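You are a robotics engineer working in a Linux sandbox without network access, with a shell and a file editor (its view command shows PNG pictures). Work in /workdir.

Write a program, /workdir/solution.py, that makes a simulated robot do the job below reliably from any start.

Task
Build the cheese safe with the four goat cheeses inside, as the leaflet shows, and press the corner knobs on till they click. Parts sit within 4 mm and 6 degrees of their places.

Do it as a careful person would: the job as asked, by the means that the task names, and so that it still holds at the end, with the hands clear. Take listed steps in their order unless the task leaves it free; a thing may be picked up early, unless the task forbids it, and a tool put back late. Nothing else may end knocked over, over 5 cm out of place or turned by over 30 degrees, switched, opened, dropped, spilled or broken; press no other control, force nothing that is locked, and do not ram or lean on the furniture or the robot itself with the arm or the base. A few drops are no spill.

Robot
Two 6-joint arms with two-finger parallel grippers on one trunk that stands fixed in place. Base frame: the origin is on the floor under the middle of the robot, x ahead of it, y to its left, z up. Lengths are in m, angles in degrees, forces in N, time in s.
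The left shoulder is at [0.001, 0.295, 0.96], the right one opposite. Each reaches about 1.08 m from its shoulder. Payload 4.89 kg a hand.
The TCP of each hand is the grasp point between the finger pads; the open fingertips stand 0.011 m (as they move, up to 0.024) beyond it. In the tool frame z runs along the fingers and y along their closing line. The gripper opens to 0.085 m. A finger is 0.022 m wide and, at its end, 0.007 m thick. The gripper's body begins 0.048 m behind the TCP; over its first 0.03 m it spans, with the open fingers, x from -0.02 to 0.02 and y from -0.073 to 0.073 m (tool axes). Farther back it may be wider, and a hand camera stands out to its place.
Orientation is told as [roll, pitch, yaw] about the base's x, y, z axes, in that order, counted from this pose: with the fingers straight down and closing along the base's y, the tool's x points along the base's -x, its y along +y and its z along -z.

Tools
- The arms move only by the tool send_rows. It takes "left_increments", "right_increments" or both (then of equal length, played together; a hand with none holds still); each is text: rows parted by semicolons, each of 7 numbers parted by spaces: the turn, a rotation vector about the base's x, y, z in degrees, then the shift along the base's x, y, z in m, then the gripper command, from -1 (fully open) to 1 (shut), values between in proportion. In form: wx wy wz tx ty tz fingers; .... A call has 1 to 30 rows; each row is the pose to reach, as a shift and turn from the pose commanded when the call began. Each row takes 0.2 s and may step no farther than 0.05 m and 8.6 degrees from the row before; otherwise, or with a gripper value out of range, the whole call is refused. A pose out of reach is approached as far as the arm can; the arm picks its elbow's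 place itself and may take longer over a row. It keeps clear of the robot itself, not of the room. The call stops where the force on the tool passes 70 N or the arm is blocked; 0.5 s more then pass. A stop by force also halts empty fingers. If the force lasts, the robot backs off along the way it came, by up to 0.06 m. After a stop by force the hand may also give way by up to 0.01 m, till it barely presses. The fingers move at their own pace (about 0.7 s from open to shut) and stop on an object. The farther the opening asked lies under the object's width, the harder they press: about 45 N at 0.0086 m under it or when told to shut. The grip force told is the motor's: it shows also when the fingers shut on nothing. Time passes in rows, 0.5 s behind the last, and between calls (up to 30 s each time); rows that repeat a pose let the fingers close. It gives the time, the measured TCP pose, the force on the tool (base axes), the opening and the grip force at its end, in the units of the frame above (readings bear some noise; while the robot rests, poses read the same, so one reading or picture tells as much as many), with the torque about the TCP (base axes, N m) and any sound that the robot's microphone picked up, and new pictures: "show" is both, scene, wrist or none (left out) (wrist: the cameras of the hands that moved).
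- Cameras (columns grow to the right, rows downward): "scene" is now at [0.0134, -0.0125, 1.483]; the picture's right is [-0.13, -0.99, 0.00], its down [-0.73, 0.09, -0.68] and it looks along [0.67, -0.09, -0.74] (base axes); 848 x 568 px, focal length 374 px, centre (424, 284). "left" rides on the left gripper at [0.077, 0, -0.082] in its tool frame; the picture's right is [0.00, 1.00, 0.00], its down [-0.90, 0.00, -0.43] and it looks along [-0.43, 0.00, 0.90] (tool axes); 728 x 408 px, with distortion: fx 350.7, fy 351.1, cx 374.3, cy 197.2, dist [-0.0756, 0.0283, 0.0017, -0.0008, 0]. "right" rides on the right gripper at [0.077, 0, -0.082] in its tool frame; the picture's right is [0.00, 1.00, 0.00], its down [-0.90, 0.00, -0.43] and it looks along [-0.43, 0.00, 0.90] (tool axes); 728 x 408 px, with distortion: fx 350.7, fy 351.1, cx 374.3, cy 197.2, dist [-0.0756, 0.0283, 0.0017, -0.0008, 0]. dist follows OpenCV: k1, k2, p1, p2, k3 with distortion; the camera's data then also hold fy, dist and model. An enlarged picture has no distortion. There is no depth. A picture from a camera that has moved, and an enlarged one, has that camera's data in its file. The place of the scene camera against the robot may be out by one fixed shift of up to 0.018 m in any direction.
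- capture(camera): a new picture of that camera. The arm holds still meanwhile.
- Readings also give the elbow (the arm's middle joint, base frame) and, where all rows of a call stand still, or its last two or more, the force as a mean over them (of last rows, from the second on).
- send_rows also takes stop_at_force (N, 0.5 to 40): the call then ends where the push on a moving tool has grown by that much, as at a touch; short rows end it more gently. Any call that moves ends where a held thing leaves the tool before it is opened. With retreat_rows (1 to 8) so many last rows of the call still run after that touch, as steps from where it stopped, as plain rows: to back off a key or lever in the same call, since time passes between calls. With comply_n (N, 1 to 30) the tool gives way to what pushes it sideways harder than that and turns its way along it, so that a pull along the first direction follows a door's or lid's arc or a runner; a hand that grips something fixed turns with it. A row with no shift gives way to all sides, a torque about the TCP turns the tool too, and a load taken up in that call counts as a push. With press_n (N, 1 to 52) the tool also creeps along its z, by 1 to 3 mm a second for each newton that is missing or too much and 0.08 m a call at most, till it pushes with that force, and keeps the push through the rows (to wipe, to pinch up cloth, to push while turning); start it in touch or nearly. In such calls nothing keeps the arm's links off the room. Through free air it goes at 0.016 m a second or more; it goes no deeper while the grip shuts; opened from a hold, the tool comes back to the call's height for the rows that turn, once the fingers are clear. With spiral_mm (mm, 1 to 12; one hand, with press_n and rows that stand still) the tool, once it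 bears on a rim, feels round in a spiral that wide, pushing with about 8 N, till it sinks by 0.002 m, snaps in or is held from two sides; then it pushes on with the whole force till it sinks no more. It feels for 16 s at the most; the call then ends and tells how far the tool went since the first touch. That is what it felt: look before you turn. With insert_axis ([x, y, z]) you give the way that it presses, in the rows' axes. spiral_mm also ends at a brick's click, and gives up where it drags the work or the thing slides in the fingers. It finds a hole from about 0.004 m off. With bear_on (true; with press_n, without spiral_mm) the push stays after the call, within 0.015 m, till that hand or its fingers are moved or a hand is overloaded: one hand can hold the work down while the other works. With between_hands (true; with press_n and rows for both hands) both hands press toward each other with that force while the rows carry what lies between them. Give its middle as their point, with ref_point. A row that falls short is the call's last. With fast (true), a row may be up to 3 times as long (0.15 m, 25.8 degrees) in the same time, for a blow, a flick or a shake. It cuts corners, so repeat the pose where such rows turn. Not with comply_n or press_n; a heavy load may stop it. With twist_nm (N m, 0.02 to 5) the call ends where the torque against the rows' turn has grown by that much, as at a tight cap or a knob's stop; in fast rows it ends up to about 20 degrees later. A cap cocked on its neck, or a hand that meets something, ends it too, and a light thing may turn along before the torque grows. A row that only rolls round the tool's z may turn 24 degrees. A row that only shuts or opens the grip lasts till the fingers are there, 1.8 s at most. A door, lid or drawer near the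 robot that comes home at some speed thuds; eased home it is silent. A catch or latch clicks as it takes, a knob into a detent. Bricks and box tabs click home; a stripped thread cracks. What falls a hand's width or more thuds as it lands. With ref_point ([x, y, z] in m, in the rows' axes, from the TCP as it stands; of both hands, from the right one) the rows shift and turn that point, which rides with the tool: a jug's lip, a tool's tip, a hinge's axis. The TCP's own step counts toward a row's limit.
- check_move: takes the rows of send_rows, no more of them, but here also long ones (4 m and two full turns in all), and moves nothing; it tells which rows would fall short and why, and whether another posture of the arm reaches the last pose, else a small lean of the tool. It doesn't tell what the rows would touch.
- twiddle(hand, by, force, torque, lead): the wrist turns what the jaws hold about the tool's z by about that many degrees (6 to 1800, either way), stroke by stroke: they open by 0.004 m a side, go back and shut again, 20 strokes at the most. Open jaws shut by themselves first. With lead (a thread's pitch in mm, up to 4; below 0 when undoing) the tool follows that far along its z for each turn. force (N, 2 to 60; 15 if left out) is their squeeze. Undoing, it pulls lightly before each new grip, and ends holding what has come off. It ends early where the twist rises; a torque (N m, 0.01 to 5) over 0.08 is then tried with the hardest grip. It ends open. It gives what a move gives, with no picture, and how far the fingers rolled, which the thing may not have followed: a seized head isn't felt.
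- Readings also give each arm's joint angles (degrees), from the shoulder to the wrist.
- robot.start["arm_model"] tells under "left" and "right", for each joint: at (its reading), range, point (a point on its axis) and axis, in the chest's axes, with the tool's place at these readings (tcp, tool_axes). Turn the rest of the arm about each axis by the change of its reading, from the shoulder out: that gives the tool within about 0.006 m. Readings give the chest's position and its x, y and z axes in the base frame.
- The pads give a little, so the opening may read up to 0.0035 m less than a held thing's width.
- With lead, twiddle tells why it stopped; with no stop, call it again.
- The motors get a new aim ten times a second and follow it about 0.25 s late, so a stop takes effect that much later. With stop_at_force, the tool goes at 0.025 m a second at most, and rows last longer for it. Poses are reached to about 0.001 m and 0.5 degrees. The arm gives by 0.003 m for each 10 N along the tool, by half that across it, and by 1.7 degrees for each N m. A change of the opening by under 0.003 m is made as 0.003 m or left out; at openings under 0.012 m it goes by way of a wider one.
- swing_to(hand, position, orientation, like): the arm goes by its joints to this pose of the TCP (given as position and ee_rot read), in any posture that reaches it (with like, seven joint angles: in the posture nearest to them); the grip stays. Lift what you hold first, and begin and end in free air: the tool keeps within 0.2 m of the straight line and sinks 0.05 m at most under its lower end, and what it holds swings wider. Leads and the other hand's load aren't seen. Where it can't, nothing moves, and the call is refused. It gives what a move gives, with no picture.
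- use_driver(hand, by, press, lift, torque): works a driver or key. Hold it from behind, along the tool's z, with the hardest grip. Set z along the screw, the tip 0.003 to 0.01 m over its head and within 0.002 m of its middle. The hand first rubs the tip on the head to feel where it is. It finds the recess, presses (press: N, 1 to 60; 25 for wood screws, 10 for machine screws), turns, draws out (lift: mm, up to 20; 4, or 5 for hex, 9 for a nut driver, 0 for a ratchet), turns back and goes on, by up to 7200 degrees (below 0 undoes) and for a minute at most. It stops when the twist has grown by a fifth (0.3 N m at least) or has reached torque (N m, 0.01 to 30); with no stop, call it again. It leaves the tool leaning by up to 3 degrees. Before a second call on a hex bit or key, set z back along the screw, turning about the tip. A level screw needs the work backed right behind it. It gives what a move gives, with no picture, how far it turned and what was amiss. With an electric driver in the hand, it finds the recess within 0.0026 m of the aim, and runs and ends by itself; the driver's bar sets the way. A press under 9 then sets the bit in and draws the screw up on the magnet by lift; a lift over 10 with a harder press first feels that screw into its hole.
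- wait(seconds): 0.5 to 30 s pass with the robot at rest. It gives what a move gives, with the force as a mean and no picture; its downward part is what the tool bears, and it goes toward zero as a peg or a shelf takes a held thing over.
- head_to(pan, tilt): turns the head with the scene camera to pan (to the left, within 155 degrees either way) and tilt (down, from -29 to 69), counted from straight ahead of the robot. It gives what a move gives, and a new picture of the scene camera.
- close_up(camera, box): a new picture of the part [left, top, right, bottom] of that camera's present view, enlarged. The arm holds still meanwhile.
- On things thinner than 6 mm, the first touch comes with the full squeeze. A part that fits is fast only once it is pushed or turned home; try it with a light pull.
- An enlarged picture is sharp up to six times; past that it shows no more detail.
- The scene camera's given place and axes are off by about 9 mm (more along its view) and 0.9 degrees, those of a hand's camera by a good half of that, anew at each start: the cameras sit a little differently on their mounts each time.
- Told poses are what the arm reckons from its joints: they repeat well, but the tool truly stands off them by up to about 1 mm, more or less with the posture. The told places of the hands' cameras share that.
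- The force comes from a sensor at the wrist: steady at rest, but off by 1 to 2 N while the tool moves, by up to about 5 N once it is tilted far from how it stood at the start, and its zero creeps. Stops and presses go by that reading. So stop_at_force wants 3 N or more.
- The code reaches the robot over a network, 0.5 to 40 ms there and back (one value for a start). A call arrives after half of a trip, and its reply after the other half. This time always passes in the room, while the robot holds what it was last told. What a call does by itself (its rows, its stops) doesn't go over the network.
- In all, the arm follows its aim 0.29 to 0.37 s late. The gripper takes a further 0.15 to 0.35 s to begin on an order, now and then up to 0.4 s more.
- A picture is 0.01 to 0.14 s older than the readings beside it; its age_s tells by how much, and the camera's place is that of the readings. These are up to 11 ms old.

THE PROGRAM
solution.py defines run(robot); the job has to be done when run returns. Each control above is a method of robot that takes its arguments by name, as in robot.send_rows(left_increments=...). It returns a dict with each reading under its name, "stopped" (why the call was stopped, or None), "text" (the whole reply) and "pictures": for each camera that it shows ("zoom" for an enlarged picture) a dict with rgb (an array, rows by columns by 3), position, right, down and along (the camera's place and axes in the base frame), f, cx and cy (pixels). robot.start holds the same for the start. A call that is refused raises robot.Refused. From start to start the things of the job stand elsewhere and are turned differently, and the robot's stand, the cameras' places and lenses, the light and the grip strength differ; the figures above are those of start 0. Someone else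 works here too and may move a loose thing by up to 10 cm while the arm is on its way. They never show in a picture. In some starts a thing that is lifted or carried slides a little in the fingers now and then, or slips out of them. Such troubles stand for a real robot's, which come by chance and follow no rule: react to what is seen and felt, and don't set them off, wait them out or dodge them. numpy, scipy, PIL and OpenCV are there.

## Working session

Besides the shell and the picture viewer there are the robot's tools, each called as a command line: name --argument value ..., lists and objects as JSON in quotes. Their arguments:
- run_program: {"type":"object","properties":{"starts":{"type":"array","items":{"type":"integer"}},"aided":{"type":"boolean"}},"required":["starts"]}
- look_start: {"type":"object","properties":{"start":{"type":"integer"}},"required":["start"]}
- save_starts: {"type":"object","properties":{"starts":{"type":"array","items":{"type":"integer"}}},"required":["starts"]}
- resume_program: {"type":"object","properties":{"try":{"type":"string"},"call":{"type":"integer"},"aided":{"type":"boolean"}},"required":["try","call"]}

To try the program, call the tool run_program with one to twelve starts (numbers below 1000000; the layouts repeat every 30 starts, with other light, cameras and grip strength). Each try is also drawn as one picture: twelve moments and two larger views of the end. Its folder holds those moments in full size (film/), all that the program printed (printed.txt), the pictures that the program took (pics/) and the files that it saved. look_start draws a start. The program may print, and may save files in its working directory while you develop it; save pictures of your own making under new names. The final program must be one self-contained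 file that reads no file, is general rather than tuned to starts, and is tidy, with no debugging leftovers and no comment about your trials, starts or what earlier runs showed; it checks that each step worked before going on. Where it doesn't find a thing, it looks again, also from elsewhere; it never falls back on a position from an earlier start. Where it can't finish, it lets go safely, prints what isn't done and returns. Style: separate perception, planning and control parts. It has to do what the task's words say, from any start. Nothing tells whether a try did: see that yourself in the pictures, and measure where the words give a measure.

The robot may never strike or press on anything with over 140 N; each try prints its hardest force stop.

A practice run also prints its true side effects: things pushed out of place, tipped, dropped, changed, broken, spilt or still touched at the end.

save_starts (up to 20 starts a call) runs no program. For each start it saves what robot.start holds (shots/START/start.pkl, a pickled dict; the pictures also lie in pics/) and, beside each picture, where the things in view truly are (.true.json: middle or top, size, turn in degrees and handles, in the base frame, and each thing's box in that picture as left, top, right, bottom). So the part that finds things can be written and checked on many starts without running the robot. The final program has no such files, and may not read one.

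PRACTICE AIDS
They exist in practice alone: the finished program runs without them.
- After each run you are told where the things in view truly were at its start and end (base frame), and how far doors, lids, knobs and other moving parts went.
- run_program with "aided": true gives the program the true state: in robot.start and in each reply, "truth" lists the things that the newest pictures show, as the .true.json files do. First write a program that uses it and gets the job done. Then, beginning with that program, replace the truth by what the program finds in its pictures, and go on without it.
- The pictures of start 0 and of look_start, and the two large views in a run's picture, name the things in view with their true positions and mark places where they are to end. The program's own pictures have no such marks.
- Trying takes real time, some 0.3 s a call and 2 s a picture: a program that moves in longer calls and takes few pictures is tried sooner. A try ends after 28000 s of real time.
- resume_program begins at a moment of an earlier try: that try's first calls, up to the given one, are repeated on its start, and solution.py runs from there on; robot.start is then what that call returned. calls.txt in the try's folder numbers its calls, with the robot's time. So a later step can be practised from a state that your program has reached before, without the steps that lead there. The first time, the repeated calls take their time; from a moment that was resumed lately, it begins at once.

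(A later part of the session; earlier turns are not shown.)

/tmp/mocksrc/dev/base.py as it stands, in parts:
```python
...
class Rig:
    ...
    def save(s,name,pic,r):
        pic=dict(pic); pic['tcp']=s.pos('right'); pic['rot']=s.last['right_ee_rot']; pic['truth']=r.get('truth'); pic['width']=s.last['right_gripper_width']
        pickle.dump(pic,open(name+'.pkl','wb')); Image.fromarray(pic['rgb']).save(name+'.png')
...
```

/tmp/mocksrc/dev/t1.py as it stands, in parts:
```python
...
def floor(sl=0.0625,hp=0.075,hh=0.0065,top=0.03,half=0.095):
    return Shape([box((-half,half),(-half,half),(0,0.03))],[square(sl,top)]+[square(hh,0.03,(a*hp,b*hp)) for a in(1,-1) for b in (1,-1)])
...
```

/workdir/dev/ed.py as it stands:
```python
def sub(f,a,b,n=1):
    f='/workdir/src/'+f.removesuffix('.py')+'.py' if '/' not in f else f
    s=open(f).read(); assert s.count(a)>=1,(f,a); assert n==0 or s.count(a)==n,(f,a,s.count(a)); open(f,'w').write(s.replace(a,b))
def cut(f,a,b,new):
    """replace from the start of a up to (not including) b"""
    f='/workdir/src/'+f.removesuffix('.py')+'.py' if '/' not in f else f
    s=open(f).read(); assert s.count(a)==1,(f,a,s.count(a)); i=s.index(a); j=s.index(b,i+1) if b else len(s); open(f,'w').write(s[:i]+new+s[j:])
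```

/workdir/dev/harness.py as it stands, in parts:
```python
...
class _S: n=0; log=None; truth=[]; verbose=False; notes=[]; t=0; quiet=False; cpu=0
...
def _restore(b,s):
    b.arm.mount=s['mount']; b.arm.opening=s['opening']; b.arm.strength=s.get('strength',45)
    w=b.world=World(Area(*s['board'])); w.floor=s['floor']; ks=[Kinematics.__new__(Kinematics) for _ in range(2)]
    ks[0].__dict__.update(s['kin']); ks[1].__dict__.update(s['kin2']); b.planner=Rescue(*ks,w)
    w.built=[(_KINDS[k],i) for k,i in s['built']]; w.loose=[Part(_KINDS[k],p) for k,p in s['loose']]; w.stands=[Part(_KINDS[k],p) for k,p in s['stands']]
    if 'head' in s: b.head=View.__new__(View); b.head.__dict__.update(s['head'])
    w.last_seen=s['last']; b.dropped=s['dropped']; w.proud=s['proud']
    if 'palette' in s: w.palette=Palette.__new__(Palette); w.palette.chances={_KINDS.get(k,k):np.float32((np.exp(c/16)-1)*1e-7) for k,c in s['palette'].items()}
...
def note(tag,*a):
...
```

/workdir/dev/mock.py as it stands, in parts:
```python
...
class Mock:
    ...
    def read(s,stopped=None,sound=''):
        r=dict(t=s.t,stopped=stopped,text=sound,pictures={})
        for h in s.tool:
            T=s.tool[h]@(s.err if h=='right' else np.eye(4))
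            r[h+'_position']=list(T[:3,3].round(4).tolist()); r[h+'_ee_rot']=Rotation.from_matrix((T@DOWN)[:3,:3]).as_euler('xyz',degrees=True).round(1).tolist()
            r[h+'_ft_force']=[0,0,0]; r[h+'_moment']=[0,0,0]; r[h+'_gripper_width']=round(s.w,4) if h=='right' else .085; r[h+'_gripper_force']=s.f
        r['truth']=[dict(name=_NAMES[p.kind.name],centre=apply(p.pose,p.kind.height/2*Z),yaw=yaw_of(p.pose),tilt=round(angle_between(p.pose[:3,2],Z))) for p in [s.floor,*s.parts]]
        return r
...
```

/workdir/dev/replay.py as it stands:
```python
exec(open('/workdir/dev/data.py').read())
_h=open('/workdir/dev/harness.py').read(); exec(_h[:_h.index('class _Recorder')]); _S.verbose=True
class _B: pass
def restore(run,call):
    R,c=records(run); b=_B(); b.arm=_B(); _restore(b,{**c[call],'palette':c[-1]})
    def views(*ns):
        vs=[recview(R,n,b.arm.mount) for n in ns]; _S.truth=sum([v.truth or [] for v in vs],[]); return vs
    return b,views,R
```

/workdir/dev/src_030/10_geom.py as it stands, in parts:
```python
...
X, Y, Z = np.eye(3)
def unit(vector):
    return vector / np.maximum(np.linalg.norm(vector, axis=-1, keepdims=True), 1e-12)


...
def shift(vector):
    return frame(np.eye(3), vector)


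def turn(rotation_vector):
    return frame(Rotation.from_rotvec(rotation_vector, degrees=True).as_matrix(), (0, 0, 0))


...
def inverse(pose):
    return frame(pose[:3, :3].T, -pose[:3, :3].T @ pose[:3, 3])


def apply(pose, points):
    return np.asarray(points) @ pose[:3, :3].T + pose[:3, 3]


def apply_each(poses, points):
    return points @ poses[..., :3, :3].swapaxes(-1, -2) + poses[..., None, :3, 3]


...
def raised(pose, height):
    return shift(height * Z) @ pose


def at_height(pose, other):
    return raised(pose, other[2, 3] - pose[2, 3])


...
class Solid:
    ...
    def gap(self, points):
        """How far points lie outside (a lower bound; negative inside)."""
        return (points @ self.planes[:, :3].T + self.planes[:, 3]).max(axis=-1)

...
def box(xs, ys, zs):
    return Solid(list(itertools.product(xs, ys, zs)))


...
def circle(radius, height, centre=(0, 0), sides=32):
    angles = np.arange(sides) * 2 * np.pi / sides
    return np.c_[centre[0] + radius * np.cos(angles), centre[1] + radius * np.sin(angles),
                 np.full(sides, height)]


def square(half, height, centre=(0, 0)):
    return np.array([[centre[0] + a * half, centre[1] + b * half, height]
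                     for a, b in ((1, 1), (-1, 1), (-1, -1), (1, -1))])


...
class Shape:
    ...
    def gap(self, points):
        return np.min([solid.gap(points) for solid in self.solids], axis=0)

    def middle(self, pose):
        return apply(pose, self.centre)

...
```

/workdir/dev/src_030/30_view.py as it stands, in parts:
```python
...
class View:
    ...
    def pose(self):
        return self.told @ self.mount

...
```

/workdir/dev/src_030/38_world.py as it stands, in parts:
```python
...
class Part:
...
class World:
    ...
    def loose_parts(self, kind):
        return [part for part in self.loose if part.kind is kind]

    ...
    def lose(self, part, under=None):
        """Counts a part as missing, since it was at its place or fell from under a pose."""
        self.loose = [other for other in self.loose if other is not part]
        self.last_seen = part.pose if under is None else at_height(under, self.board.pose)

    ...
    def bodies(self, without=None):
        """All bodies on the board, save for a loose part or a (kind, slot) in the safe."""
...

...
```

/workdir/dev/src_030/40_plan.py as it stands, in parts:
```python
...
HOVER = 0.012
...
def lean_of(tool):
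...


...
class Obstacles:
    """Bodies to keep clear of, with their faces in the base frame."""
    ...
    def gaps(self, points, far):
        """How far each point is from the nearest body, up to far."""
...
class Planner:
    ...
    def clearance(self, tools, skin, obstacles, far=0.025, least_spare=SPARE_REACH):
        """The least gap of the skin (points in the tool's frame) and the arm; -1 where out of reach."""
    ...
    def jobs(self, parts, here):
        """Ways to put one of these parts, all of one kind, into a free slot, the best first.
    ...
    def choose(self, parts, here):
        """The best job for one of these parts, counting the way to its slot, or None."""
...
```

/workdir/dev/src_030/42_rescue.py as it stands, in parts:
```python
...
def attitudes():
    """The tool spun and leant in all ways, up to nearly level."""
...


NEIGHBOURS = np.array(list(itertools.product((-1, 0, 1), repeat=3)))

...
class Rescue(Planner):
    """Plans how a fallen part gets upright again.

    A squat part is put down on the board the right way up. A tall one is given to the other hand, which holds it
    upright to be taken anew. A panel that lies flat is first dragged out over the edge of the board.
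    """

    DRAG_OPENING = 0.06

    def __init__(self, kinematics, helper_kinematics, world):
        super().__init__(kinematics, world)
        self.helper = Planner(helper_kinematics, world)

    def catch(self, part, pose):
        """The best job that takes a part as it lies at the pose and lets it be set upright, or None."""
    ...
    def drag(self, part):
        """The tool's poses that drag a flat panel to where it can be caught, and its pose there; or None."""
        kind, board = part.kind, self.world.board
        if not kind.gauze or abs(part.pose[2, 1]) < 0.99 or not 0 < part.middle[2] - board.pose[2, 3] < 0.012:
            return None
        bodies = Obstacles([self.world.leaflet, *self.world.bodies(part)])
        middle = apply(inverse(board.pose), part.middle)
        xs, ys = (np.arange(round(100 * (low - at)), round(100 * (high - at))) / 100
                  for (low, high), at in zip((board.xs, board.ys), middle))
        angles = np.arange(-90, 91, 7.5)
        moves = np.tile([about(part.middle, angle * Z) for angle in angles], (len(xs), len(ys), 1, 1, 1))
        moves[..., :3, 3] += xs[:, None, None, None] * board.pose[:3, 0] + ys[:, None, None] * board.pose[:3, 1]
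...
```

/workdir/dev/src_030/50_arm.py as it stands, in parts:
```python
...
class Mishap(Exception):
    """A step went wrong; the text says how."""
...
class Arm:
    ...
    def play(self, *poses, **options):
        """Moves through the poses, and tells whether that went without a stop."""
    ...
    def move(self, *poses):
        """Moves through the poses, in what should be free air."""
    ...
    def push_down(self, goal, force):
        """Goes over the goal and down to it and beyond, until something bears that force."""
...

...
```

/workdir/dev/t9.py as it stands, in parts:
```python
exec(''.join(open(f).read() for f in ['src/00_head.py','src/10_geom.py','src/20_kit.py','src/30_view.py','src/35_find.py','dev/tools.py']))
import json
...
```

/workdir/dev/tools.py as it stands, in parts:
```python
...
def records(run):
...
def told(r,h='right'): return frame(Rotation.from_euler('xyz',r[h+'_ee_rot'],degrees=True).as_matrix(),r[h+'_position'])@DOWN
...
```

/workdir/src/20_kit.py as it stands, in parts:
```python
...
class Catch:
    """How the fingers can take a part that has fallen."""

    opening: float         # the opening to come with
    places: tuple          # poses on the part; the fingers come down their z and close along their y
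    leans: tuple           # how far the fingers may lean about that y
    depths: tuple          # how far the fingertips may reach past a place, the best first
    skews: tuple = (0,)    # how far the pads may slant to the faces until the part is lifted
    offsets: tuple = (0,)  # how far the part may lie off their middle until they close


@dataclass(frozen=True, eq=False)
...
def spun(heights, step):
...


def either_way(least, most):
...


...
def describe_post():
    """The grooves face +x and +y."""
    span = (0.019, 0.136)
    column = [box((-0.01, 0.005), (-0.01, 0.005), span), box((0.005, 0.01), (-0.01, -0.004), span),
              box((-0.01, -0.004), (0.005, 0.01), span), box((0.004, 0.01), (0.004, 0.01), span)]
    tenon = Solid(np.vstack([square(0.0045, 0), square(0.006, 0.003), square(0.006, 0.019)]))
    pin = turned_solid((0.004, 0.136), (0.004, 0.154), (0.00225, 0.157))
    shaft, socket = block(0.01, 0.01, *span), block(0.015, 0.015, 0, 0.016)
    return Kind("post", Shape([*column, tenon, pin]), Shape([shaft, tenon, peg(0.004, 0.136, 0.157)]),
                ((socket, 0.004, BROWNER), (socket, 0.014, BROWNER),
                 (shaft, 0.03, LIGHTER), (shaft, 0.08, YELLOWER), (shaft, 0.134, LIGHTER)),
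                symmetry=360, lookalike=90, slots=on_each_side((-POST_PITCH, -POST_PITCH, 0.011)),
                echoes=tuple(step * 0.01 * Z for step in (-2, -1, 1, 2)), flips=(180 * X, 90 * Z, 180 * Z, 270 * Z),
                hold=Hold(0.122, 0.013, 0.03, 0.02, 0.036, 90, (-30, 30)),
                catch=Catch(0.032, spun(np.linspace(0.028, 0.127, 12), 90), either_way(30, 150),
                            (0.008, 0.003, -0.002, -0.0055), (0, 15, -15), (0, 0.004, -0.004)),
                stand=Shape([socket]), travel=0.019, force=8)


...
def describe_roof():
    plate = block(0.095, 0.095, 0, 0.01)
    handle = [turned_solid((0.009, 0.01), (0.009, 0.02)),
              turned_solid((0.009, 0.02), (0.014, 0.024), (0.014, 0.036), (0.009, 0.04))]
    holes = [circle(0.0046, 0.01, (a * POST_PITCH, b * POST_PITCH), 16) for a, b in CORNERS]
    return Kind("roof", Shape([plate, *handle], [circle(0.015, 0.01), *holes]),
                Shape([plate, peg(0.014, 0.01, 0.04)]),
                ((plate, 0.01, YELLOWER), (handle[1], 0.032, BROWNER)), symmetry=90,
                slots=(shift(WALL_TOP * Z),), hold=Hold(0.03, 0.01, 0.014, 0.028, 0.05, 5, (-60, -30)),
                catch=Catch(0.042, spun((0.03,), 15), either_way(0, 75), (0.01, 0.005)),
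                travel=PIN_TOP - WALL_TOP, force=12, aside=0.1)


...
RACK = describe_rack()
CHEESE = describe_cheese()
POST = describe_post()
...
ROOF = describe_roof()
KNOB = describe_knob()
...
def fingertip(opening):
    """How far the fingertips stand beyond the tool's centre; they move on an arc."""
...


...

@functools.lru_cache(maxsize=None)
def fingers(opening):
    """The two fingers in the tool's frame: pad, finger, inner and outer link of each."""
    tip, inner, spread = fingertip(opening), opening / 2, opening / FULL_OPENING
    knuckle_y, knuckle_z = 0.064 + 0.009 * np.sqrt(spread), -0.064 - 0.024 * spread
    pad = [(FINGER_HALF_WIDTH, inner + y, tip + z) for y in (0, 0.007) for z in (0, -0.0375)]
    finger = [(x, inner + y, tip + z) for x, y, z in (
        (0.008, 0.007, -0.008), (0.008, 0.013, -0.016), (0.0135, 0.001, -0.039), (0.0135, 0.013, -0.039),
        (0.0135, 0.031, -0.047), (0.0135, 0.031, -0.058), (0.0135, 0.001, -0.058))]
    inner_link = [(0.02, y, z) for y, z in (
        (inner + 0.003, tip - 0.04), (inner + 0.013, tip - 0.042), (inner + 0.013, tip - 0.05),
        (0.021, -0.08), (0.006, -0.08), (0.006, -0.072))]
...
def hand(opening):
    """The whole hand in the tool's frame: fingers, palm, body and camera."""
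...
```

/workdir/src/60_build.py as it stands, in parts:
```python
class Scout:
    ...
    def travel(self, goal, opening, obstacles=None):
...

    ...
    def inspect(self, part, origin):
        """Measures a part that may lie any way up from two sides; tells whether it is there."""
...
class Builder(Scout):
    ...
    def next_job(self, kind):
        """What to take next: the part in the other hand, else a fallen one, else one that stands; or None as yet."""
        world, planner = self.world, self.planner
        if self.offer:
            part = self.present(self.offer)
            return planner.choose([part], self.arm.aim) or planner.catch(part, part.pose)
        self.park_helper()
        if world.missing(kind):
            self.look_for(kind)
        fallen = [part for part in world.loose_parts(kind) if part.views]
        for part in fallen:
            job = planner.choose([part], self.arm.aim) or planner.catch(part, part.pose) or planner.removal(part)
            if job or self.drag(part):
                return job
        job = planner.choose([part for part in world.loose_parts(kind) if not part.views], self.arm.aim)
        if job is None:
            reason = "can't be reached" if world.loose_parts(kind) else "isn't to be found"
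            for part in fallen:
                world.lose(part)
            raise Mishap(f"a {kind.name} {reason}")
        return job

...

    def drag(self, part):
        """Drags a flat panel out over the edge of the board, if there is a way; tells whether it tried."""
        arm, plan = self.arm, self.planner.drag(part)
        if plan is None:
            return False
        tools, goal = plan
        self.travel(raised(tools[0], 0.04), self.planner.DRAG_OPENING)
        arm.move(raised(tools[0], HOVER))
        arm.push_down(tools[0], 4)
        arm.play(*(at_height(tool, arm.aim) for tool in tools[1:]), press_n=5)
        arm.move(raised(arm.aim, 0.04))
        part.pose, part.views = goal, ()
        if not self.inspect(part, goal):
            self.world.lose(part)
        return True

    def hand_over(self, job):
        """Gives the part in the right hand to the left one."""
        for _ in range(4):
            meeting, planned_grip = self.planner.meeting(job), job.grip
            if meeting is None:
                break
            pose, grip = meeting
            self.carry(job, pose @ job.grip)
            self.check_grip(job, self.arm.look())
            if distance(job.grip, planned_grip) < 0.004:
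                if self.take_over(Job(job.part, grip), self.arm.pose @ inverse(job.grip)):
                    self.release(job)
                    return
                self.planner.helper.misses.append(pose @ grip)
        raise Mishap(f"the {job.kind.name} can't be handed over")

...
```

```bash
cd /workdir; export OMP_NUM_THREADS=1 OPENBLAS_NUM_THREADS=1; grep "== call" runs/026_start414/log.txt | tr '\n' ';'; cat > dev/shifted.py <<'E'
exec(open('/workdir/dev/replay.py').read())
import sys,time
_S.verbose=False
run=sys.argv[1]; R,c=records(run); rng=np.random.default_rng(int(sys.argv[2]))
calls={}
for k in sorted(c):
    if k>=0: calls.setdefault(len(c[k]['built']),k)
res=collections.defaultdict(list)
for nb,kind,N in ((0,RACK,30),(1,CHEESE,40),(2,CHEESE,30),(3,CHEESE,30),(4,CHEESE,30),(13,ROOF,30),(14,KNOB,40),(16,KNOB,30),(17,KNOB,20)):
    b=_B(); b.arm=_B(); _restore(b,c[calls[nb]]); w,p=b.world,b.planner
    here=told([e[2] for e in R[:calls[nb]] if 'right_position' in e[2]][-1])
    part=next(p.jobs(w.loose_parts(kind),here))[1].part; home=part.pose.copy(); n=0
    while n<N:
        a=rng.uniform(0,2*np.pi); d=rng.uniform(0.03,0.1); pose=shift((d*np.cos(a),d*np.sin(a),0))@home
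        uv=apply(inverse(w.board.pose),pose[:3,3])
        if not(w.board.xs[0]<uv[0]<w.board.xs[1] and w.board.ys[0]+.005<uv[1]<w.board.ys[1]-.005): continue
        if Obstacles(w.bodies(part)).gaps(apply(pose,kind.body.skin),0.01).min()<0.002: continue
        n+=1; part.pose=pose
        r='plain' if next(p.jobs([part],here),None) else 'catch' if p.catch(part,pose) else 'other' if next(p.jobs(w.loose_parts(kind),here),None) else 'none'
        res[kind.name,nb].append((r,uv[:2].round(3)))
    L=res[kind.name,nb]; print(kind.name,nb,apply(inverse(w.board.pose),home[:3,3])[:2].round(2),dict(collections.Counter(r for r,_ in L)),[(r[0],*map(float,uv)) for r,uv in L if r in('other','none')][:8],flush=True)
E
(timeout 550 python dev/shifted.py 026_start414 0 > /tmp/s1.txt 2>&1 & timeout 550 python dev/shifted.py 026_start406 1 > /tmp/s2.txt 2>&1; wait); echo; cat /tmp/s1.txt /tmp/s2.txt | cut -c1-330
```

```text
== call 16 t 21 cpu 12 built 0;== call 25 t 46 cpu 14 built 1;== call 35 t 67 cpu 19 built 2;== call 45 t 90 cpu 26 built 3;== call 55 t 115 cpu 34 built 4;== call 65 t 138 cpu 40 built 5;== call 74 t 160 cpu 44 built 6;== call 83 t 177 cpu 46 built 7;== call 92 t 198 cpu 49 built 8;== call 102 t 221 cpu 51 built 9;== call 111 t 245 cpu 54 built 10;== call 120 t 266 cpu 55 built 11;== call 129 t 289 cpu 57 built 12;== call 138 t 313 cpu 59 built 13;== call 148 t 335 cpu 61 built 14;== call 161 t 363 cpu 69 built 15;== call 170 t 382 cpu 74 built 16;== call 179 t 399 cpu 76 built 17;
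rack 0 [-0.3  0.1] {'plain': 30} []
cheese 1 [ 0.15 -0.11] {'plain': 39, 'catch': 1} []
cheese 2 [ 0.23 -0.11] {'plain': 30} []
cheese 3 [ 0.31 -0.1 ] {'plain': 30} []
cheese 4 [ 0.39 -0.11] {'plain': 30} []
roof 13 [0.34 0.05] {'plain': 24, 'none': 6} [('n', 0.414, 0.075), ('n', 0.37, 0.144), ('n', 0.423, 0.044), ('n', 0.426, 0.035), ('n', 0.369, 0.096), ('n', 0.42, 0.044)]
knob 14 [-0.14 -0.05] {'plain': 40} []
knob 16 [-0.2  -0.05] {'plain': 30} []
knob 17 [-0.2  -0.11] {'plain': 20} []
rack 0 [-0.3   0.11] {'plain': 30} []
cheese 1 [ 0.15 -0.11] {'plain': 39, 'catch': 1} []
cheese 2 [ 0.23 -0.11] {'plain': 30} []
cheese 3 [ 0.31 -0.11] {'plain': 30} []
cheese 4 [ 0.39 -0.11] {'plain': 24, 'catch': 6} []
roof 13 [0.34 0.05] {'plain': 21, 'none': 9} [('n', 0.431, 0.04), ('n', 0.299, 0.139), ('n', 0.322, 0.141), ('n', 0.417, 0.075), ('n', 0.379, 0.076), ('n', 0.356, 0.104), ('n', 0.357, 0.11), ('n', 0.388, 0.119)]
knob 14 [-0.14 -0.05] {'plain': 39, 'catch': 1} []
knob 16 [-0.2  -0.05] {'plain': 30} []
knob 17 [-0.19 -0.11] {'plain': 20} []
```

```bash
cd /workdir; for s in 405 406; do echo == $s; awk '/DROPPED/{n++} n>='$([ $s = 405 ] && echo 1 || echo 2) runs/032_start$s/log.txt | grep -v -E "^   #.*(capture|send_rows n[0-9]+  )|placed|knock|  job|  option|facings" | cut -c1-230 | head -42; done; python - <<'E'
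from PIL import Image
import glob
ims=[]
for s in (405,406):
    f=sorted(glob.glob(f'runs/032_start{s}/pics/*_right.png'))
    ims+=[f[-9],f[-5]]
W=Image.new('RGB',(728*2,408*2))
for i,n in enumerate(ims): W.paste(Image.open(n).convert('RGB'),((i%2)*728,(i//2)*408))
W.save('view/t.png')
E
```

```text
== 405
DROPPED ('post', 2) at 0.14 [0.1058 0.0575 0.0532]
 MISHAP the post has slipped out of the fingers
== call 100 t 207 cpu 57 built 7
  guesses post [0.6788 0.6555 0.438 ]
 suspect post q 0.96/2016 uvh [ 0.112  -0.0396  0.0104] tilt 90 yaw 6 err [-0.7 -1.1  1.1] true tilt 90
 suspect post q 0.74/1617 uvh [ 0.1085 -0.038   0.0086] tilt 90 yaw 1 err [-2.   2.4 -0.8] true tilt 90
 suspect post q 0.22/579 uvh [ 0.5405 -0.0537  0.0081] tilt 2 yaw 8 err [ 182.8 -298.6  -69.3] true tilt 0
 fallen post rough 0.91 q 0.91 [548. 876.] moved (-0.0 -0.4 0.2 mm; -0.1 0.0 0.4) uvh [ 0.1123 -0.0398  0.0104] tilt 90 yaw 8 err [-0.6 -1.6  1. ] true tilt 90
  catches post 0 10001.5637
 loose post q 0.93/477 (-0.0 -0.3 0.0 mm; 0.0 0.0 0.6) err(0.3 -0.7 1.1; yaw 0.0 tilt 0)
   #113 235.4 send_rows n3 {'stop_at_force': 4} [0.9727, -0.3882, 0.8754] [0.2, -14.8, 44.8] F [0.4, 0.4, 0.3] M [-0.06, 0.03, 0.01] w 0.036 0.0  
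   #117 close_up
 held post q 0.85/995 [0.8  0.92] [617. 378.] vs grip (0.4 1.1 -2.7 mm; -0.4 -0.1 -0.0) err(0.1 1.5 -0.6; yaw -0.3 tilt 1)
 safe q 0.93/2304 err(0.5 0.0 0.8; yaw -0.2 tilt 0) part vs seat (1.5 1.2 27.8 mm; -0.0 -0.3 -0.1)
   #118 246.1 send_rows n2 {'stop_at_force': 8} [0.8141, -0.1524, 0.8889] [0.1, -15.3, -45.4] F [0.5, -1.1, 0.8] M [0.09, -0.03, 0.03] w 0.0201 44.0 stopped in row 2 (right hand): the force on the tool changed by as much as was as
  gap post (0, 0) -0.0008
== call 122 t 251 cpu 69 built 8
  catches post 0 10001.5637
 MISHAP a post can't be reached
== call 124 t 252 cpu 70 built 8
  guesses post [0.6772 0.647  0.4329]
 suspect post q 0.75/1782 uvh [ 0.1088 -0.0393  0.0102] tilt 91 yaw -1 err [-2.5  1.4  0.8] true tilt 90
 suspect post q 0.53/1119 uvh [ 0.1115 -0.0202  0.0138] tilt 99 yaw -24 err [12.9 12.8  4.4] true tilt 90
 suspect post q 0.46/630 uvh [ 0.5383 -0.0317  0.0201] tilt 6 yaw 5 err [ 304.7 -299.    10.7] true tilt 90
 fallen post rough 0.88 q 0.88 [ 549. 1131.] moved (1.5 0.4 0.2 mm; -0.8 0.3 11.3) uvh [ 0.111  -0.0395  0.0111] tilt 90 yaw -0 err [-1.2 -0.4  1.7] true tilt 90
  catches post 0 10008.4575
 MISHAP a post can't be reached
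== call 136 t 272 cpu 77 built 8
  guesses post [0.6795 0.6352 0.4349]
 suspect post q 0.96/1710 uvh [ 0.1121 -0.0398  0.0103] tilt 90 yaw 6 err [-0.6 -0.8  0.9] true tilt 90
 suspect post q 0.96/2016 uvh [ 0.1118 -0.0397  0.0102] tilt 90 yaw 2 err [-0.8 -0.6  0.8] true tilt 90
 suspect post q 0.32/315 uvh [ 0.5241 -0.0435  0.0319] tilt 58 yaw 17 err [ 286.4 -296.4   22.5] true tilt 90
 fallen post rough 0.93 q 0.93 [534. 876.] moved (-1.5 0.2 0.1 mm; 0.1 -0.3 0.5) uvh [ 0.1121 -0.0398  0.0084] tilt 90 yaw -12 err [-0.7 -0.8 -1. ] true tilt 90
  catches post 0 10003.8169
 MISHAP a post can't be reached
== call 148 t 292 cpu 84 built 8
  guesses post [0.6773 0.6392 0.5932]
 suspect post q 0.97/1698 uvh [ 0.112  -0.04    0.0106] tilt 90 yaw 13 err [-0.7 -1.1  1.2] true tilt 90
 suspect post q 0.54/1839 uvh [ 0.1121 -0.0488  0.0211] tilt 104 yaw 179 err [-6.9 -7.3 11.7] true tilt 90
 suspect post q 0.51/1857 uvh [ 0.1094 -0.0262  0.0215] tilt 101 yaw -157 err [ 7.3 10.5 12.1] true tilt 90
 fallen post rough 0.91 q 0.91 [548. 882.] moved (0.8 -0.4 -0.3 mm; -0.1 -0.4 0.2) uvh [ 0.1123 -0.0397  0.0108] tilt 90 yaw -9 err [-0.3 -1.1  1.4] true tilt 90
  catches post 0 10001.5368
== 406
DROPPED ('post', 3) at 0.09 [0.1619 0.0149 0.0569]
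 MISHAP the post has slipped out of the fingers
== call 126 t 255 cpu 59 built 8
  guesses post [0.7216 0.6873]
 suspect post q 0.95/1668 uvh [0.1723 0.0347 0.0215] tilt 98 yaw -0 err [1.  1.9 0.2] true tilt 98
 suspect post q 0.52/1440 uvh [0.172  0.0386 0.014 ] tilt 104 yaw -14 err [ 3.5  4.9 -7.3] true tilt 98
 fallen post rough 0.95 q 0.95 [885. 990.] moved (0.1 0.1 -0.5 mm; 0.0 0.0 0.4) uvh [0.1723 0.0342 0.0217] tilt 98 yaw -1 err [0.6 1.6 0.4] true tilt 98
  catches post 913 35.1576
  meeting 66.4915 0.0094 40.0 75.6047 [-0.     -0.0158  0.0682]
 catch post cost 35 lean 31 slant (0.0 0.0 0.0 mm; 0.0 0.0 0.0) grip [0.0141 0.     0.0288] tilt 120
 fallen post rough 0.95 q 0.99 [1019.] moved (0.5 0.2 -0.5 mm; -0.0 0.4 0.5) uvh [0.1727 0.0337 0.0226] tilt 98 yaw -2 err [0.6 0.9 1.3] true tilt 98
   #139 288.3 send_rows n3 {'stop_at_force': 4} [0.9328, -0.4164, 0.7838] [-25.5, 19.8, -165.6] F [-0.9, -1.0, 1.9] M [0.02, -0.05, -0.05] w 0.0317 0.0  
  meeting 66.2852 0.0095 40.0 75.628 [-0.     -0.0158  0.0682]
 MISHAP the post has slipped out of the fingers
== call 144 t 298 cpu 72 built 8
  guesses post [0.6725 0.6088]
 suspect post q 0.93/1635 uvh [0.1117 0.0831 0.0104] tilt 90 yaw -176 err [0.3 1.8 0.1] true tilt 90
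 suspect post q 0.51/1497 uvh [0.1114 0.0819 0.018 ] tilt 100 yaw -147 err [-0.8  1.2  7.7] true tilt 90
 fallen post rough 0.91 q 0.91 [ 630. 1131.] moved (0.9 0.1 -0.3 mm; -0.1 0.2 95.1) uvh [0.1108 0.0827 0.0107] tilt 90 yaw -1 err [-0.6  2.2  0.4] true tilt 90
  catches post 0 10003.2286
 MISHAP a post can't be reached
== call 156 t 316 cpu 77 built 8
  guesses post [0.6747 0.5452]
 suspect post q 0.93/1644 uvh [0.1119 0.0833 0.0102] tilt 90 yaw -176 err [ 0.1  1.9 -0.1] true tilt 90
 suspect post q 0.61/1869 uvh [0.1122 0.0826 0.0211] tilt 76 yaw -103 err [-0.2  1.2 10.8] true tilt 90
 fallen post rough 0.92 q 0.92 [ 630. 1125.] moved (0.5 -0.1 -0.1 mm; -0.2 0.2 94.2) uvh [0.1113 0.0831 0.0104] tilt 90 yaw -1 err [-0.4  2.2  0.1] true tilt 90
  catches post 0 10003.1037
 MISHAP a post can't be reached
== call 168 t 336 cpu 83 built 8
  guesses post [0.6738 0.6125]
 suspect post q 0.94/1641 uvh [0.1117 0.0834 0.0103] tilt 90 yaw -176 err [0.2 1.9 0. ] true tilt 90
 suspect post q 0.54/969 uvh [0.1096 0.0804 0.0147] tilt 95 yaw -2 err [-3.5  1.2  4.5] true tilt 90
 fallen post rough 0.93 q 0.93 [ 624. 1131.] moved (0.7 -0.4 -0.1 mm; -0.2 0.2 94.5) uvh [0.111  0.0832 0.0102] tilt 90 yaw -1 err [-0.5  2.2 -0. ] true tilt 90
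  catches post 0 10003.1608
 MISHAP a post can't be reached
== call 180 t 355 cpu 89 built 8
  guesses post [0.6708]
 suspect post q 0.94/1632 uvh [0.1119 0.0832 0.0102] tilt 90 yaw -176 err [ 0.2  1.9 -0. ] true tilt 90
 fallen post rough 0.92 q 0.91 [ 633. 1125.] moved (0.6 -0.2 -0.4 mm; -0.0 0.0 94.3) uvh [0.1113 0.0828 0.01  ] tilt 90 yaw -1 err [-0.5  2.  -0.2] true tilt 90
  catches post 0 10003.0978
 MISHAP a post can't be reached
== call 192 t 374 cpu 93 built 8
```

View /workdir/view/t.png

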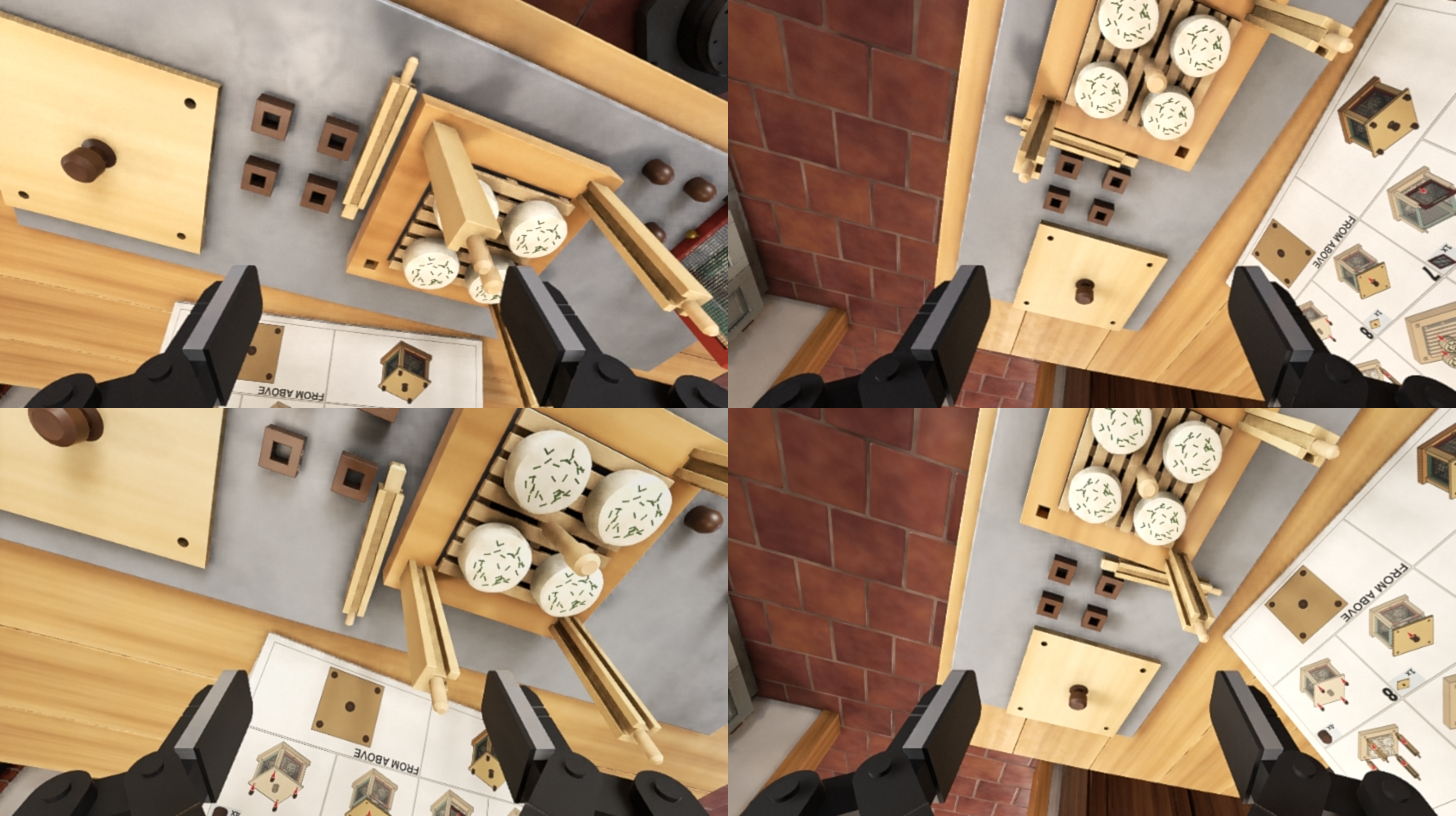

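```bash
cd /workdir; cat src/50_arm.py; grep -n "^def \|^class " src/10_geom.py | tr '\n' ';'; grep -n "def circle" -A6 src/10_geom.py; grep -n "def shift" -A4 src/10_geom.py; cat dev/build.py
```

```text
# ======================================================================================
# Control
# ======================================================================================

class Mishap(Exception):
    """A step went wrong; the text says how."""


def steps(start, goal, length=0.049):
    """The poses of a straight move, no farther apart than a row may be."""
    rotation, vector = difference(start, goal)
    count = int(np.ceil(max(np.linalg.norm(vector) / length, np.linalg.norm(rotation) / 8.5, 0.5)))
    return [displaced(start, rotation * share, vector * share) for share in np.arange(1, count + 1) / count]


def nearest_on(line, pose):
    """The pose on a line of poses that is nearest to this one."""
    options = []
    for start, end in zip(line, line[1:]):
        rotation, vector = difference(start, end)
        share = np.clip((pose - start)[:3, 3] @ vector / max(vector @ vector, 1e-12), 0, 1)
        options.append(displaced(start, share * rotation, share * vector))
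    return min(options, key=lambda option: distance(option, pose))


class Arm:
    """One arm with its gripper and its camera."""

    CALL_ROWS = 30

    def __init__(self, robot, side):
        self.robot = robot
        self.side = side
        self.readings = robot.start
        self.aim = self.pose  # the commanded pose, which rows count from
        self.opening = FULL_OPENING
        self.mount = np.eye(4)
        self.strength = 45.0  # the full grip's force
        self.sounds = collections.Counter()

    def reading(self, name):
        return self.readings[f"{self.side}_{name}"]

    @property
    def pose(self):
        rotation = Rotation.from_euler("xyz", self.reading("ee_rot"), degrees=True)
        return frame(rotation.as_matrix(), self.reading("position")) @ DOWN

    @property
    def width(self):
        return self.reading("gripper_width")

    def holds(self, job, force=1.0):
        """Whether the fingers press on the job's part; they may lie askew on one that has fallen."""
        slack = 0.008 if job.slot is None else 0.003
        return -0.003 < self.width - job.kind.hold.width < slack and self.reading("gripper_force") > force

    def play(self, *poses, **options):
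        """Moves through the poses, and tells whether that went without a stop."""
        rows = [row for a, b in zip([self.aim, *poses], poses) for row in steps(a, b)]
        fingers_command = 1 - 2 * self.opening / FULL_OPENING
        start = self.aim
        for first in range(0, len(rows), self.CALL_ROWS):
            batch = rows[first:first + self.CALL_ROWS]
            text = ";".join(" ".join(f"{value:.5f}" for value in np.r_[(*difference(start, row), fingers_command)])
                            for row in batch)
            self.readings = self.robot.send_rows(**{f"{self.side}_increments": text}, **options)
            for heard in re.findall(r"heard:(.*)", self.readings["text"]):
                self.sounds.update(re.findall(r"\w+", heard.replace("click", "snap")))
            if self.readings["stopped"]:
                self._reckon_aim(nearest_on([start, *batch], self.pose))
                return False
            start = batch[-1]
        self._reckon_aim(start)
        return True

    def _reckon_aim(self, expected):
        """The joints stick a little, so small misses are taken over only in part."""
        rotation, vector = difference(expected, self.pose)
        share = 0.25 if np.linalg.norm(vector) < 0.003 and np.linalg.norm(rotation) < 1.5 else 1
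        self.aim = displaced(expected, share * rotation, share * vector)

    def move(self, *poses):
        """Moves through the poses, in what should be free air."""
        for way in (poses, poses[-1:]):
            if not self.play(*way):
                raise Mishap(f"the arm was {self.readings['stopped']}")
            if distance(self.pose, poses[-1]) < 0.003:
                return
        raise Mishap("the arm fell short of its aim")

    def push_down(self, goal, force):
        """Goes over the goal and down to it and beyond, until something bears that force."""
        self.play(at_height(goal, self.aim), raised(goal, -0.005 - 0.0008 * force), stop_at_force=force)
        return self.pose[2, 3] - goal[2, 3]

    def set_opening(self, opening):
        self.opening = opening
        self.play(self.aim)

    def open_and_leave(self, opening, goal):
        self.opening = opening
        self.move(self.aim, *steps(self.aim, goal, 0.025))

    def grip(self, job):
        """Closes the fingers on a part, gently if it is soft, and tells whether they hold it."""
        hold = job.kind.hold
        if hold.squeeze is None:
            self.set_opening(0.0)
            self.strength = max(self.reading("gripper_force"), 15.0)
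        else:
            self.set_opening(hold.width - max(0.0022, 0.0006 + 0.0095 * hold.squeeze / self.strength))
            for _ in range(4):
                before = self.width
                if self.play(self.aim) and abs(self.width - before) < 0.0005:
                    break
        return self.holds(job, force=2.5)

    def look(self):
        picture = self.robot.capture(camera=self.side)["pictures"][self.side]
        return View({**picture, "position": apply(self.pose, CAMERA_PLACE)}, self.mount,
                    [(fingers(round(self.width, 3)), self.pose)])


8:def unit(vector):;12:def dot(first, second):;16:def frame(rotation, position):;23:def shift(vector):;27:def turn(rotation_vector):;31:def rigid(pose):;36:def inverse(pose):;40:def apply(pose, points):;44:def apply_each(poses, points):;48:def difference(start, end):;54:def displaced(pose, rotation_vector, vector):;58:def raised(pose, height):;62:def at_height(pose, other):;66:def yaw_of(pose):;70:def levelled(pose):;74:def distance(first, second):;78:def angle_between(first, second):;82:def turn_between(first, second):;86:def tilt_of(pose):;90:def about(point, rotation_vector):;94:class Solid:;123:def box(xs, ys, zs):;127:def block(half_x, half_y, bottom, top):;131:def circle(radius, height, centre=(0, 0), sides=32):;137:def square(half, height, centre=(0, 0)):;142:def turned_solid(*profile, sides=32):;147:def peg(radius, bottom, top):;151:class Shape:;131:def circle(radius, height, centre=(0, 0), sides=32):
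132-    angles = np.arange(sides) * 2 * np.pi / sides
133-    return np.c_[centre[0] + radius * np.cos(angles), centre[1] + radius * np.sin(angles),
134-                 np.full(sides, height)]
135-
136-
137-def square(half, height, centre=(0, 0)):
23:def shift(vector):
24-    return frame(np.eye(3), vector)
25-
26-
27-def turn(rotation_vector):
"""python dev/build.py final | dev [--resume TRY CALL] [--patch file]"""
import glob,sys,re,pickle,base64,zlib
src=''.join(open(f).read().strip('\n')+('\n\n' if '00_' in f else '\n\n\n') for f in sorted(glob.glob('/workdir/src/*.py'))).rstrip('\n')+'\n'
a=sys.argv[1:]
if a[0]=='final':
    src=''.join(l for l in src.splitlines(True) if not re.match(r'\s*note\(',l))
else:
    res=''
    if '--resume' in a:
        i=a.index('--resume'); f=open(f'/workdir/runs/{a[i+1]}/rec.pkl','rb'); st=pal=None
        while True:
            try: e=pickle.load(f)
            except EOFError: break
            if e[0]=='checkpoint' and e[1]==int(a[i+2]): st=e[2]
            if e[0]=='palette': pal=e[2]
        st['palette']=pal
        res=base64.b64encode(zlib.compress(pickle.dumps(st))).decode(); assert st
    src+=open('/workdir/dev/harness.py').read()+f'\n_RESUME={res!r}\n'
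    if '--patch' in a: src+=open(a[a.index('--patch')+1]).read()
compile(src,'solution.py','exec'); open('/workdir/solution.py','w').write(src); print(len(src.splitlines()),'lines')
```

```bash
cd /workdir; export OMP_NUM_THREADS=1 OPENBLAS_NUM_THREADS=1; cp -r src dev/src_032; python - <<'E'
exec(open('/workdir/dev/ed.py').read())
sub('src/20_kit.py',"""    offsets: tuple = (0,)  # how far the part may lie off their middle until they close
""","""    offsets: tuple = (0,)  # how far the part may lie off their middle until they close
    presses: tuple = ()    # points in a line, 0.01 under its top as it lies, over which fingertips can shove it
""")
sub('src/20_kit.py',"""                            (0.008, 0.003, -0.002, -0.0055), (0, 15, -15), (0, 0.004, -0.004)),
""","""                            (0.008, 0.003, -0.002, -0.0055), (0, 15, -15), (0, 0.004, -0.004),
                            presses=np.linspace(0.035 * Z, 0.12 * Z, 5)),
""")
sub('src/20_kit.py',"""                catch=Catch(0.042, spun((0.03,), 15), either_way(0, 75), (0.01, 0.005)),
""","""                catch=Catch(0.042, spun((0.03,), 15), either_way(0, 75), (0.01, 0.005), presses=square(0.05, 0)),
""")
sub('src/20_kit.py',"points in a line, 0.01 under its top as it lies, over which fingertips can shove it","points 0.01 under its top as it lies, over which the fingertips can shove it")
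sub('src/42_rescue.py','''NEIGHBOURS = ''','''@functools.lru_cache(maxsize=None)
def tiptoes():
    """The shut hand, leant in all ways by up to 40 degrees, as it stands on the origin."""
    tools = attitudes()[lean_of(attitudes()) < 45]
    corners = apply_each(tools, fingers(0.0).corners)
    lowest = corners[..., 2] < corners[..., 2].min(axis=1, keepdims=True) + 0.001
    tools[:, :3, 3] = -np.mean(corners, axis=1, where=lowest[..., None])
    return tools


NEIGHBOURS = ''')
sub('src/42_rescue.py',"""    upright to be taken anew. A panel that lies flat is first dragged out over the edge of the board.
""","""    upright to be taken anew. A panel that lies flat is first dragged out over the edge of the board, and a post or
    the roof is first shoved into the open if the fingers can't get round it.
""")
open('src/42_rescue.py','a').write('''
    def shove(self, part):
        """The tool's poses that shove a part straight to where it can be caught, and its pose there; or None."""
        kind, board = part.kind, self.world.board
        tops = apply(part.pose, np.reshape(kind.catch.presses, (-1, 3))) + 0.01 * Z
        if not 0.005 < np.max(tops[:, 2] - board.pose[2, 3], initial=0) < 0.026:
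            return None
        bodies, area = Obstacles([self.world.leaflet, *self.world.bodies(part)]), box(board.xs, board.ys, (-1, 1))
        skin, lengthwise = hand(0.0).skin, unit((tops[1] - tops[0]) * (X + Y))
        starts = np.concatenate([shift(top) @ tiptoes() for top in tops])
        starts = starts[self.clearance(np.array([starts, raised(starts, 0.04)]), skin, bodies).min(axis=0) > 0.004]
        ways = [lengthwise, -lengthwise, *circle(1, 0, sides=8) @ board.pose[:3, :3].T]
        for length, way in itertools.product(np.arange(0.03, 0.2, 0.02), ways if len(starts) else ()):
            moves = np.array([shift(step * way) for step in np.arange(0, length + 0.001, 0.01)])
            gaps = bodies.gaps(apply_each(moves @ part.pose, kind.body.skin), 0.01).min(axis=1)
            if (gaps.min() < min(gaps[0] - 0.003, 0) or area.gap(apply(inverse(board.pose) @ moves[-1], part.middle)) > -0.03
                    or not self.catch(part, moves[-2] @ part.pose)):
                continue
            tools = moves[:, None] @ starts
            tips = apply_each(inverse(board.pose) @ tools[-1], fingertip(0.0) * Z[None])[:, 0]
            room = self.clearance(tools[::2], skin, bodies, 0.012).min(axis=0)
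            room = np.minimum(room, self.clearance(tools[-1], skin, bodies, 0.012)) * (area.gap(tips) < -0.005)
            if room.max() > 0.004:
                note("shove", length, way, room.max())
                return tools[:, np.argmax(room - 1e-4 * lean_of(starts))], moves[-1] @ part.pose
        return None
''')
sub('src/60_build.py','''        job = planner.choose([part for part in world.loose_parts(kind) if not part.views], self.arm.aim)
        if job is None:
''','''        standing = [part for part in world.loose_parts(kind) if not part.views]
        job = planner.choose(standing, self.arm.aim)
        if job is None and standing:
            self.treat_as_fallen(standing[0])
        elif job is None:
''')
sub('src/60_build.py','''            reason = "can't be reached" if world.loose_parts(kind) else "isn't to be found"
            for part in fallen:
                world.lose(part)
            raise Mishap(f"a {kind.name} {reason}")
''','''            for part in fallen:
                world.lose(part)
            raise Mishap(f"a {kind.name} " + ("can't be reached" if fallen else "isn't to be found"))
''')
cut('src/60_build.py','    def drag(self, part):','    def hand_over','''    def treat_as_fallen(self, part):
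        """Measures a part anew as one that may lie any way up, and may be caught in any way."""
        part.views = ()
        if not self.inspect(part, part.pose):
            self.world.lose(part)

    def drag(self, part):
        """Slides a lying part under the fingertips to where it can be caught, if there is a way; tells if it tried."""
        arm, planner, is_panel = self.arm, self.planner, bool(part.kind.gauze)
        plan = planner.drag(part) if is_panel else planner.shove(part)
        if plan is None:
            return False
        tools, goal = plan
        self.travel(raised(tools[0], 0.04), planner.DRAG_OPENING * is_panel)
        arm.move(raised(tools[0], HOVER))
        arm.push_down(tools[0], 4)
        arm.play(*(at_height(tool, arm.aim) for tool in tools[1:]), press_n=5 if is_panel else 8)
        arm.move(raised(arm.aim, 0.04))
        part.pose = goal
        self.treat_as_fallen(part)
        return True

''')
sub('src/42_rescue.py',"if not kind.gauze or abs(part.pose[2, 1]) < 0.99 or","if abs(part.pose[2, 1]) < 0.99 or")
E
sed -n 58,66p src/10_geom.py; cat > dev/shovetest.py <<'E'
exec(open('/workdir/dev/replay.py').read())
import time
_S.verbose=False
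for run,call,u,v,pin in (('032_start405',136,0.112,-0.04,-1),('032_start406',156,0.111,0.083,1)):
    b,views,R=restore(run,call); w,p=b.world,b.planner
    for du,dv,da in ((0,0,0),(0,0,4),(0.001,0.03*-pin,-3),(0,0.06*-pin,0)):
        pose=w.floor@shift((u+du,v+dv,0.0102))@turn(da*Z)@turn(-90*pin*X)@shift(-POST.shape.centre)
        part=Part(POST,pose,(1,)); w.loose.append(part); t=time.time()
        c=p.catch(part,pose); s=p.shove(part)
        print(run,u+du,round(v+dv,3),da,'catch',c is not None,'shove',s and (apply(inverse(w.floor),POST.shape.middle(s[1])).round(3),round(lean_of(s[0][0])),apply(inverse(w.floor),apply(s[0][0],fingertip(0)*Z)).round(3)),round(time.time()-t,1))
        w.loose.remove(part)
R,c=records('026_start406'); k=[k for k in sorted(c) if k>0 and len(c[k]['built'])==13][0]
b=_B(); b.arm=_B(); _restore(b,c[k]); w,p=b.world,b.planner; part,=w.loose_parts(ROOF)
for uv in [(0.431, 0.04), (0.299, 0.139), (0.417, 0.075), (0.357, 0.11), (0.388, 0.119)]:
    part.pose=w.floor@shift((*uv,0)); t=time.time(); s=p.shove(part)
    print(uv,s and (apply(inverse(w.floor),s[1][:3,3]).round(3),round(lean_of(s[0][0]))),round(time.time()-t,1))
E
python dev/shovetest.py
```

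```text
def raised(pose, height):
    return shift(height * Z) @ pose


def at_height(pose, other):
    return raised(pose, other[2, 3] - pose[2, 3])


def yaw_of(pose):
032_start405 0.112 -0.04 0 catch False shove (array([ 0.112, -0.07 ,  0.01 ]), 0, array([0.112, 0.004, 0.02 ])) 9.1
032_start405 0.112 -0.04 4 catch True shove (array([ 0.114, -0.07 ,  0.01 ]), 0, array([0.109, 0.003, 0.02 ])) 3.4
032_start405 0.113 -0.01 -3 catch False shove (array([0.115, 0.02 , 0.01 ]), 20, array([ 0.118, -0.02 ,  0.025])) 3.5
032_start405 0.112 0.02 0 catch False shove (array([0.112, 0.07 , 0.01 ]), 20, array([0.124, 0.067, 0.024])) 6.0
032_start406 0.111 0.083 0 catch False shove (array([ 0.111, -0.067,  0.01 ]), 20, array([0.11 , 0.05 , 0.024])) 11.5
032_start406 0.111 0.083 4 catch False shove (array([0.114, 0.033, 0.01 ]), 40, array([0.118, 0.05 , 0.028])) 3.3
032_start406 0.112 0.053 -3 catch False shove (array([ 0.112, -0.057,  0.01 ]), 20, array([0.117, 0.02 , 0.024])) 10.2
032_start406 0.111 0.023 0 catch False shove (array([ 0.111, -0.067,  0.01 ]), 20, array([ 0.122, -0.022,  0.024])) 11.4
(0.431, 0.04) (array([0.396, 0.005, 0.   ]), 40) 0.2
(0.299, 0.139) (array([0.32 , 0.118, 0.   ]), 40) 0.1
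(0.417, 0.075) (array([0.367, 0.026, 0.   ]), 40) 0.2
(0.357, 0.11) (array([0.307, 0.11 , 0.   ]), 40) 0.1
(0.388, 0.119) (array([0.388, 0.009, 0.   ]), 40) 0.4
```

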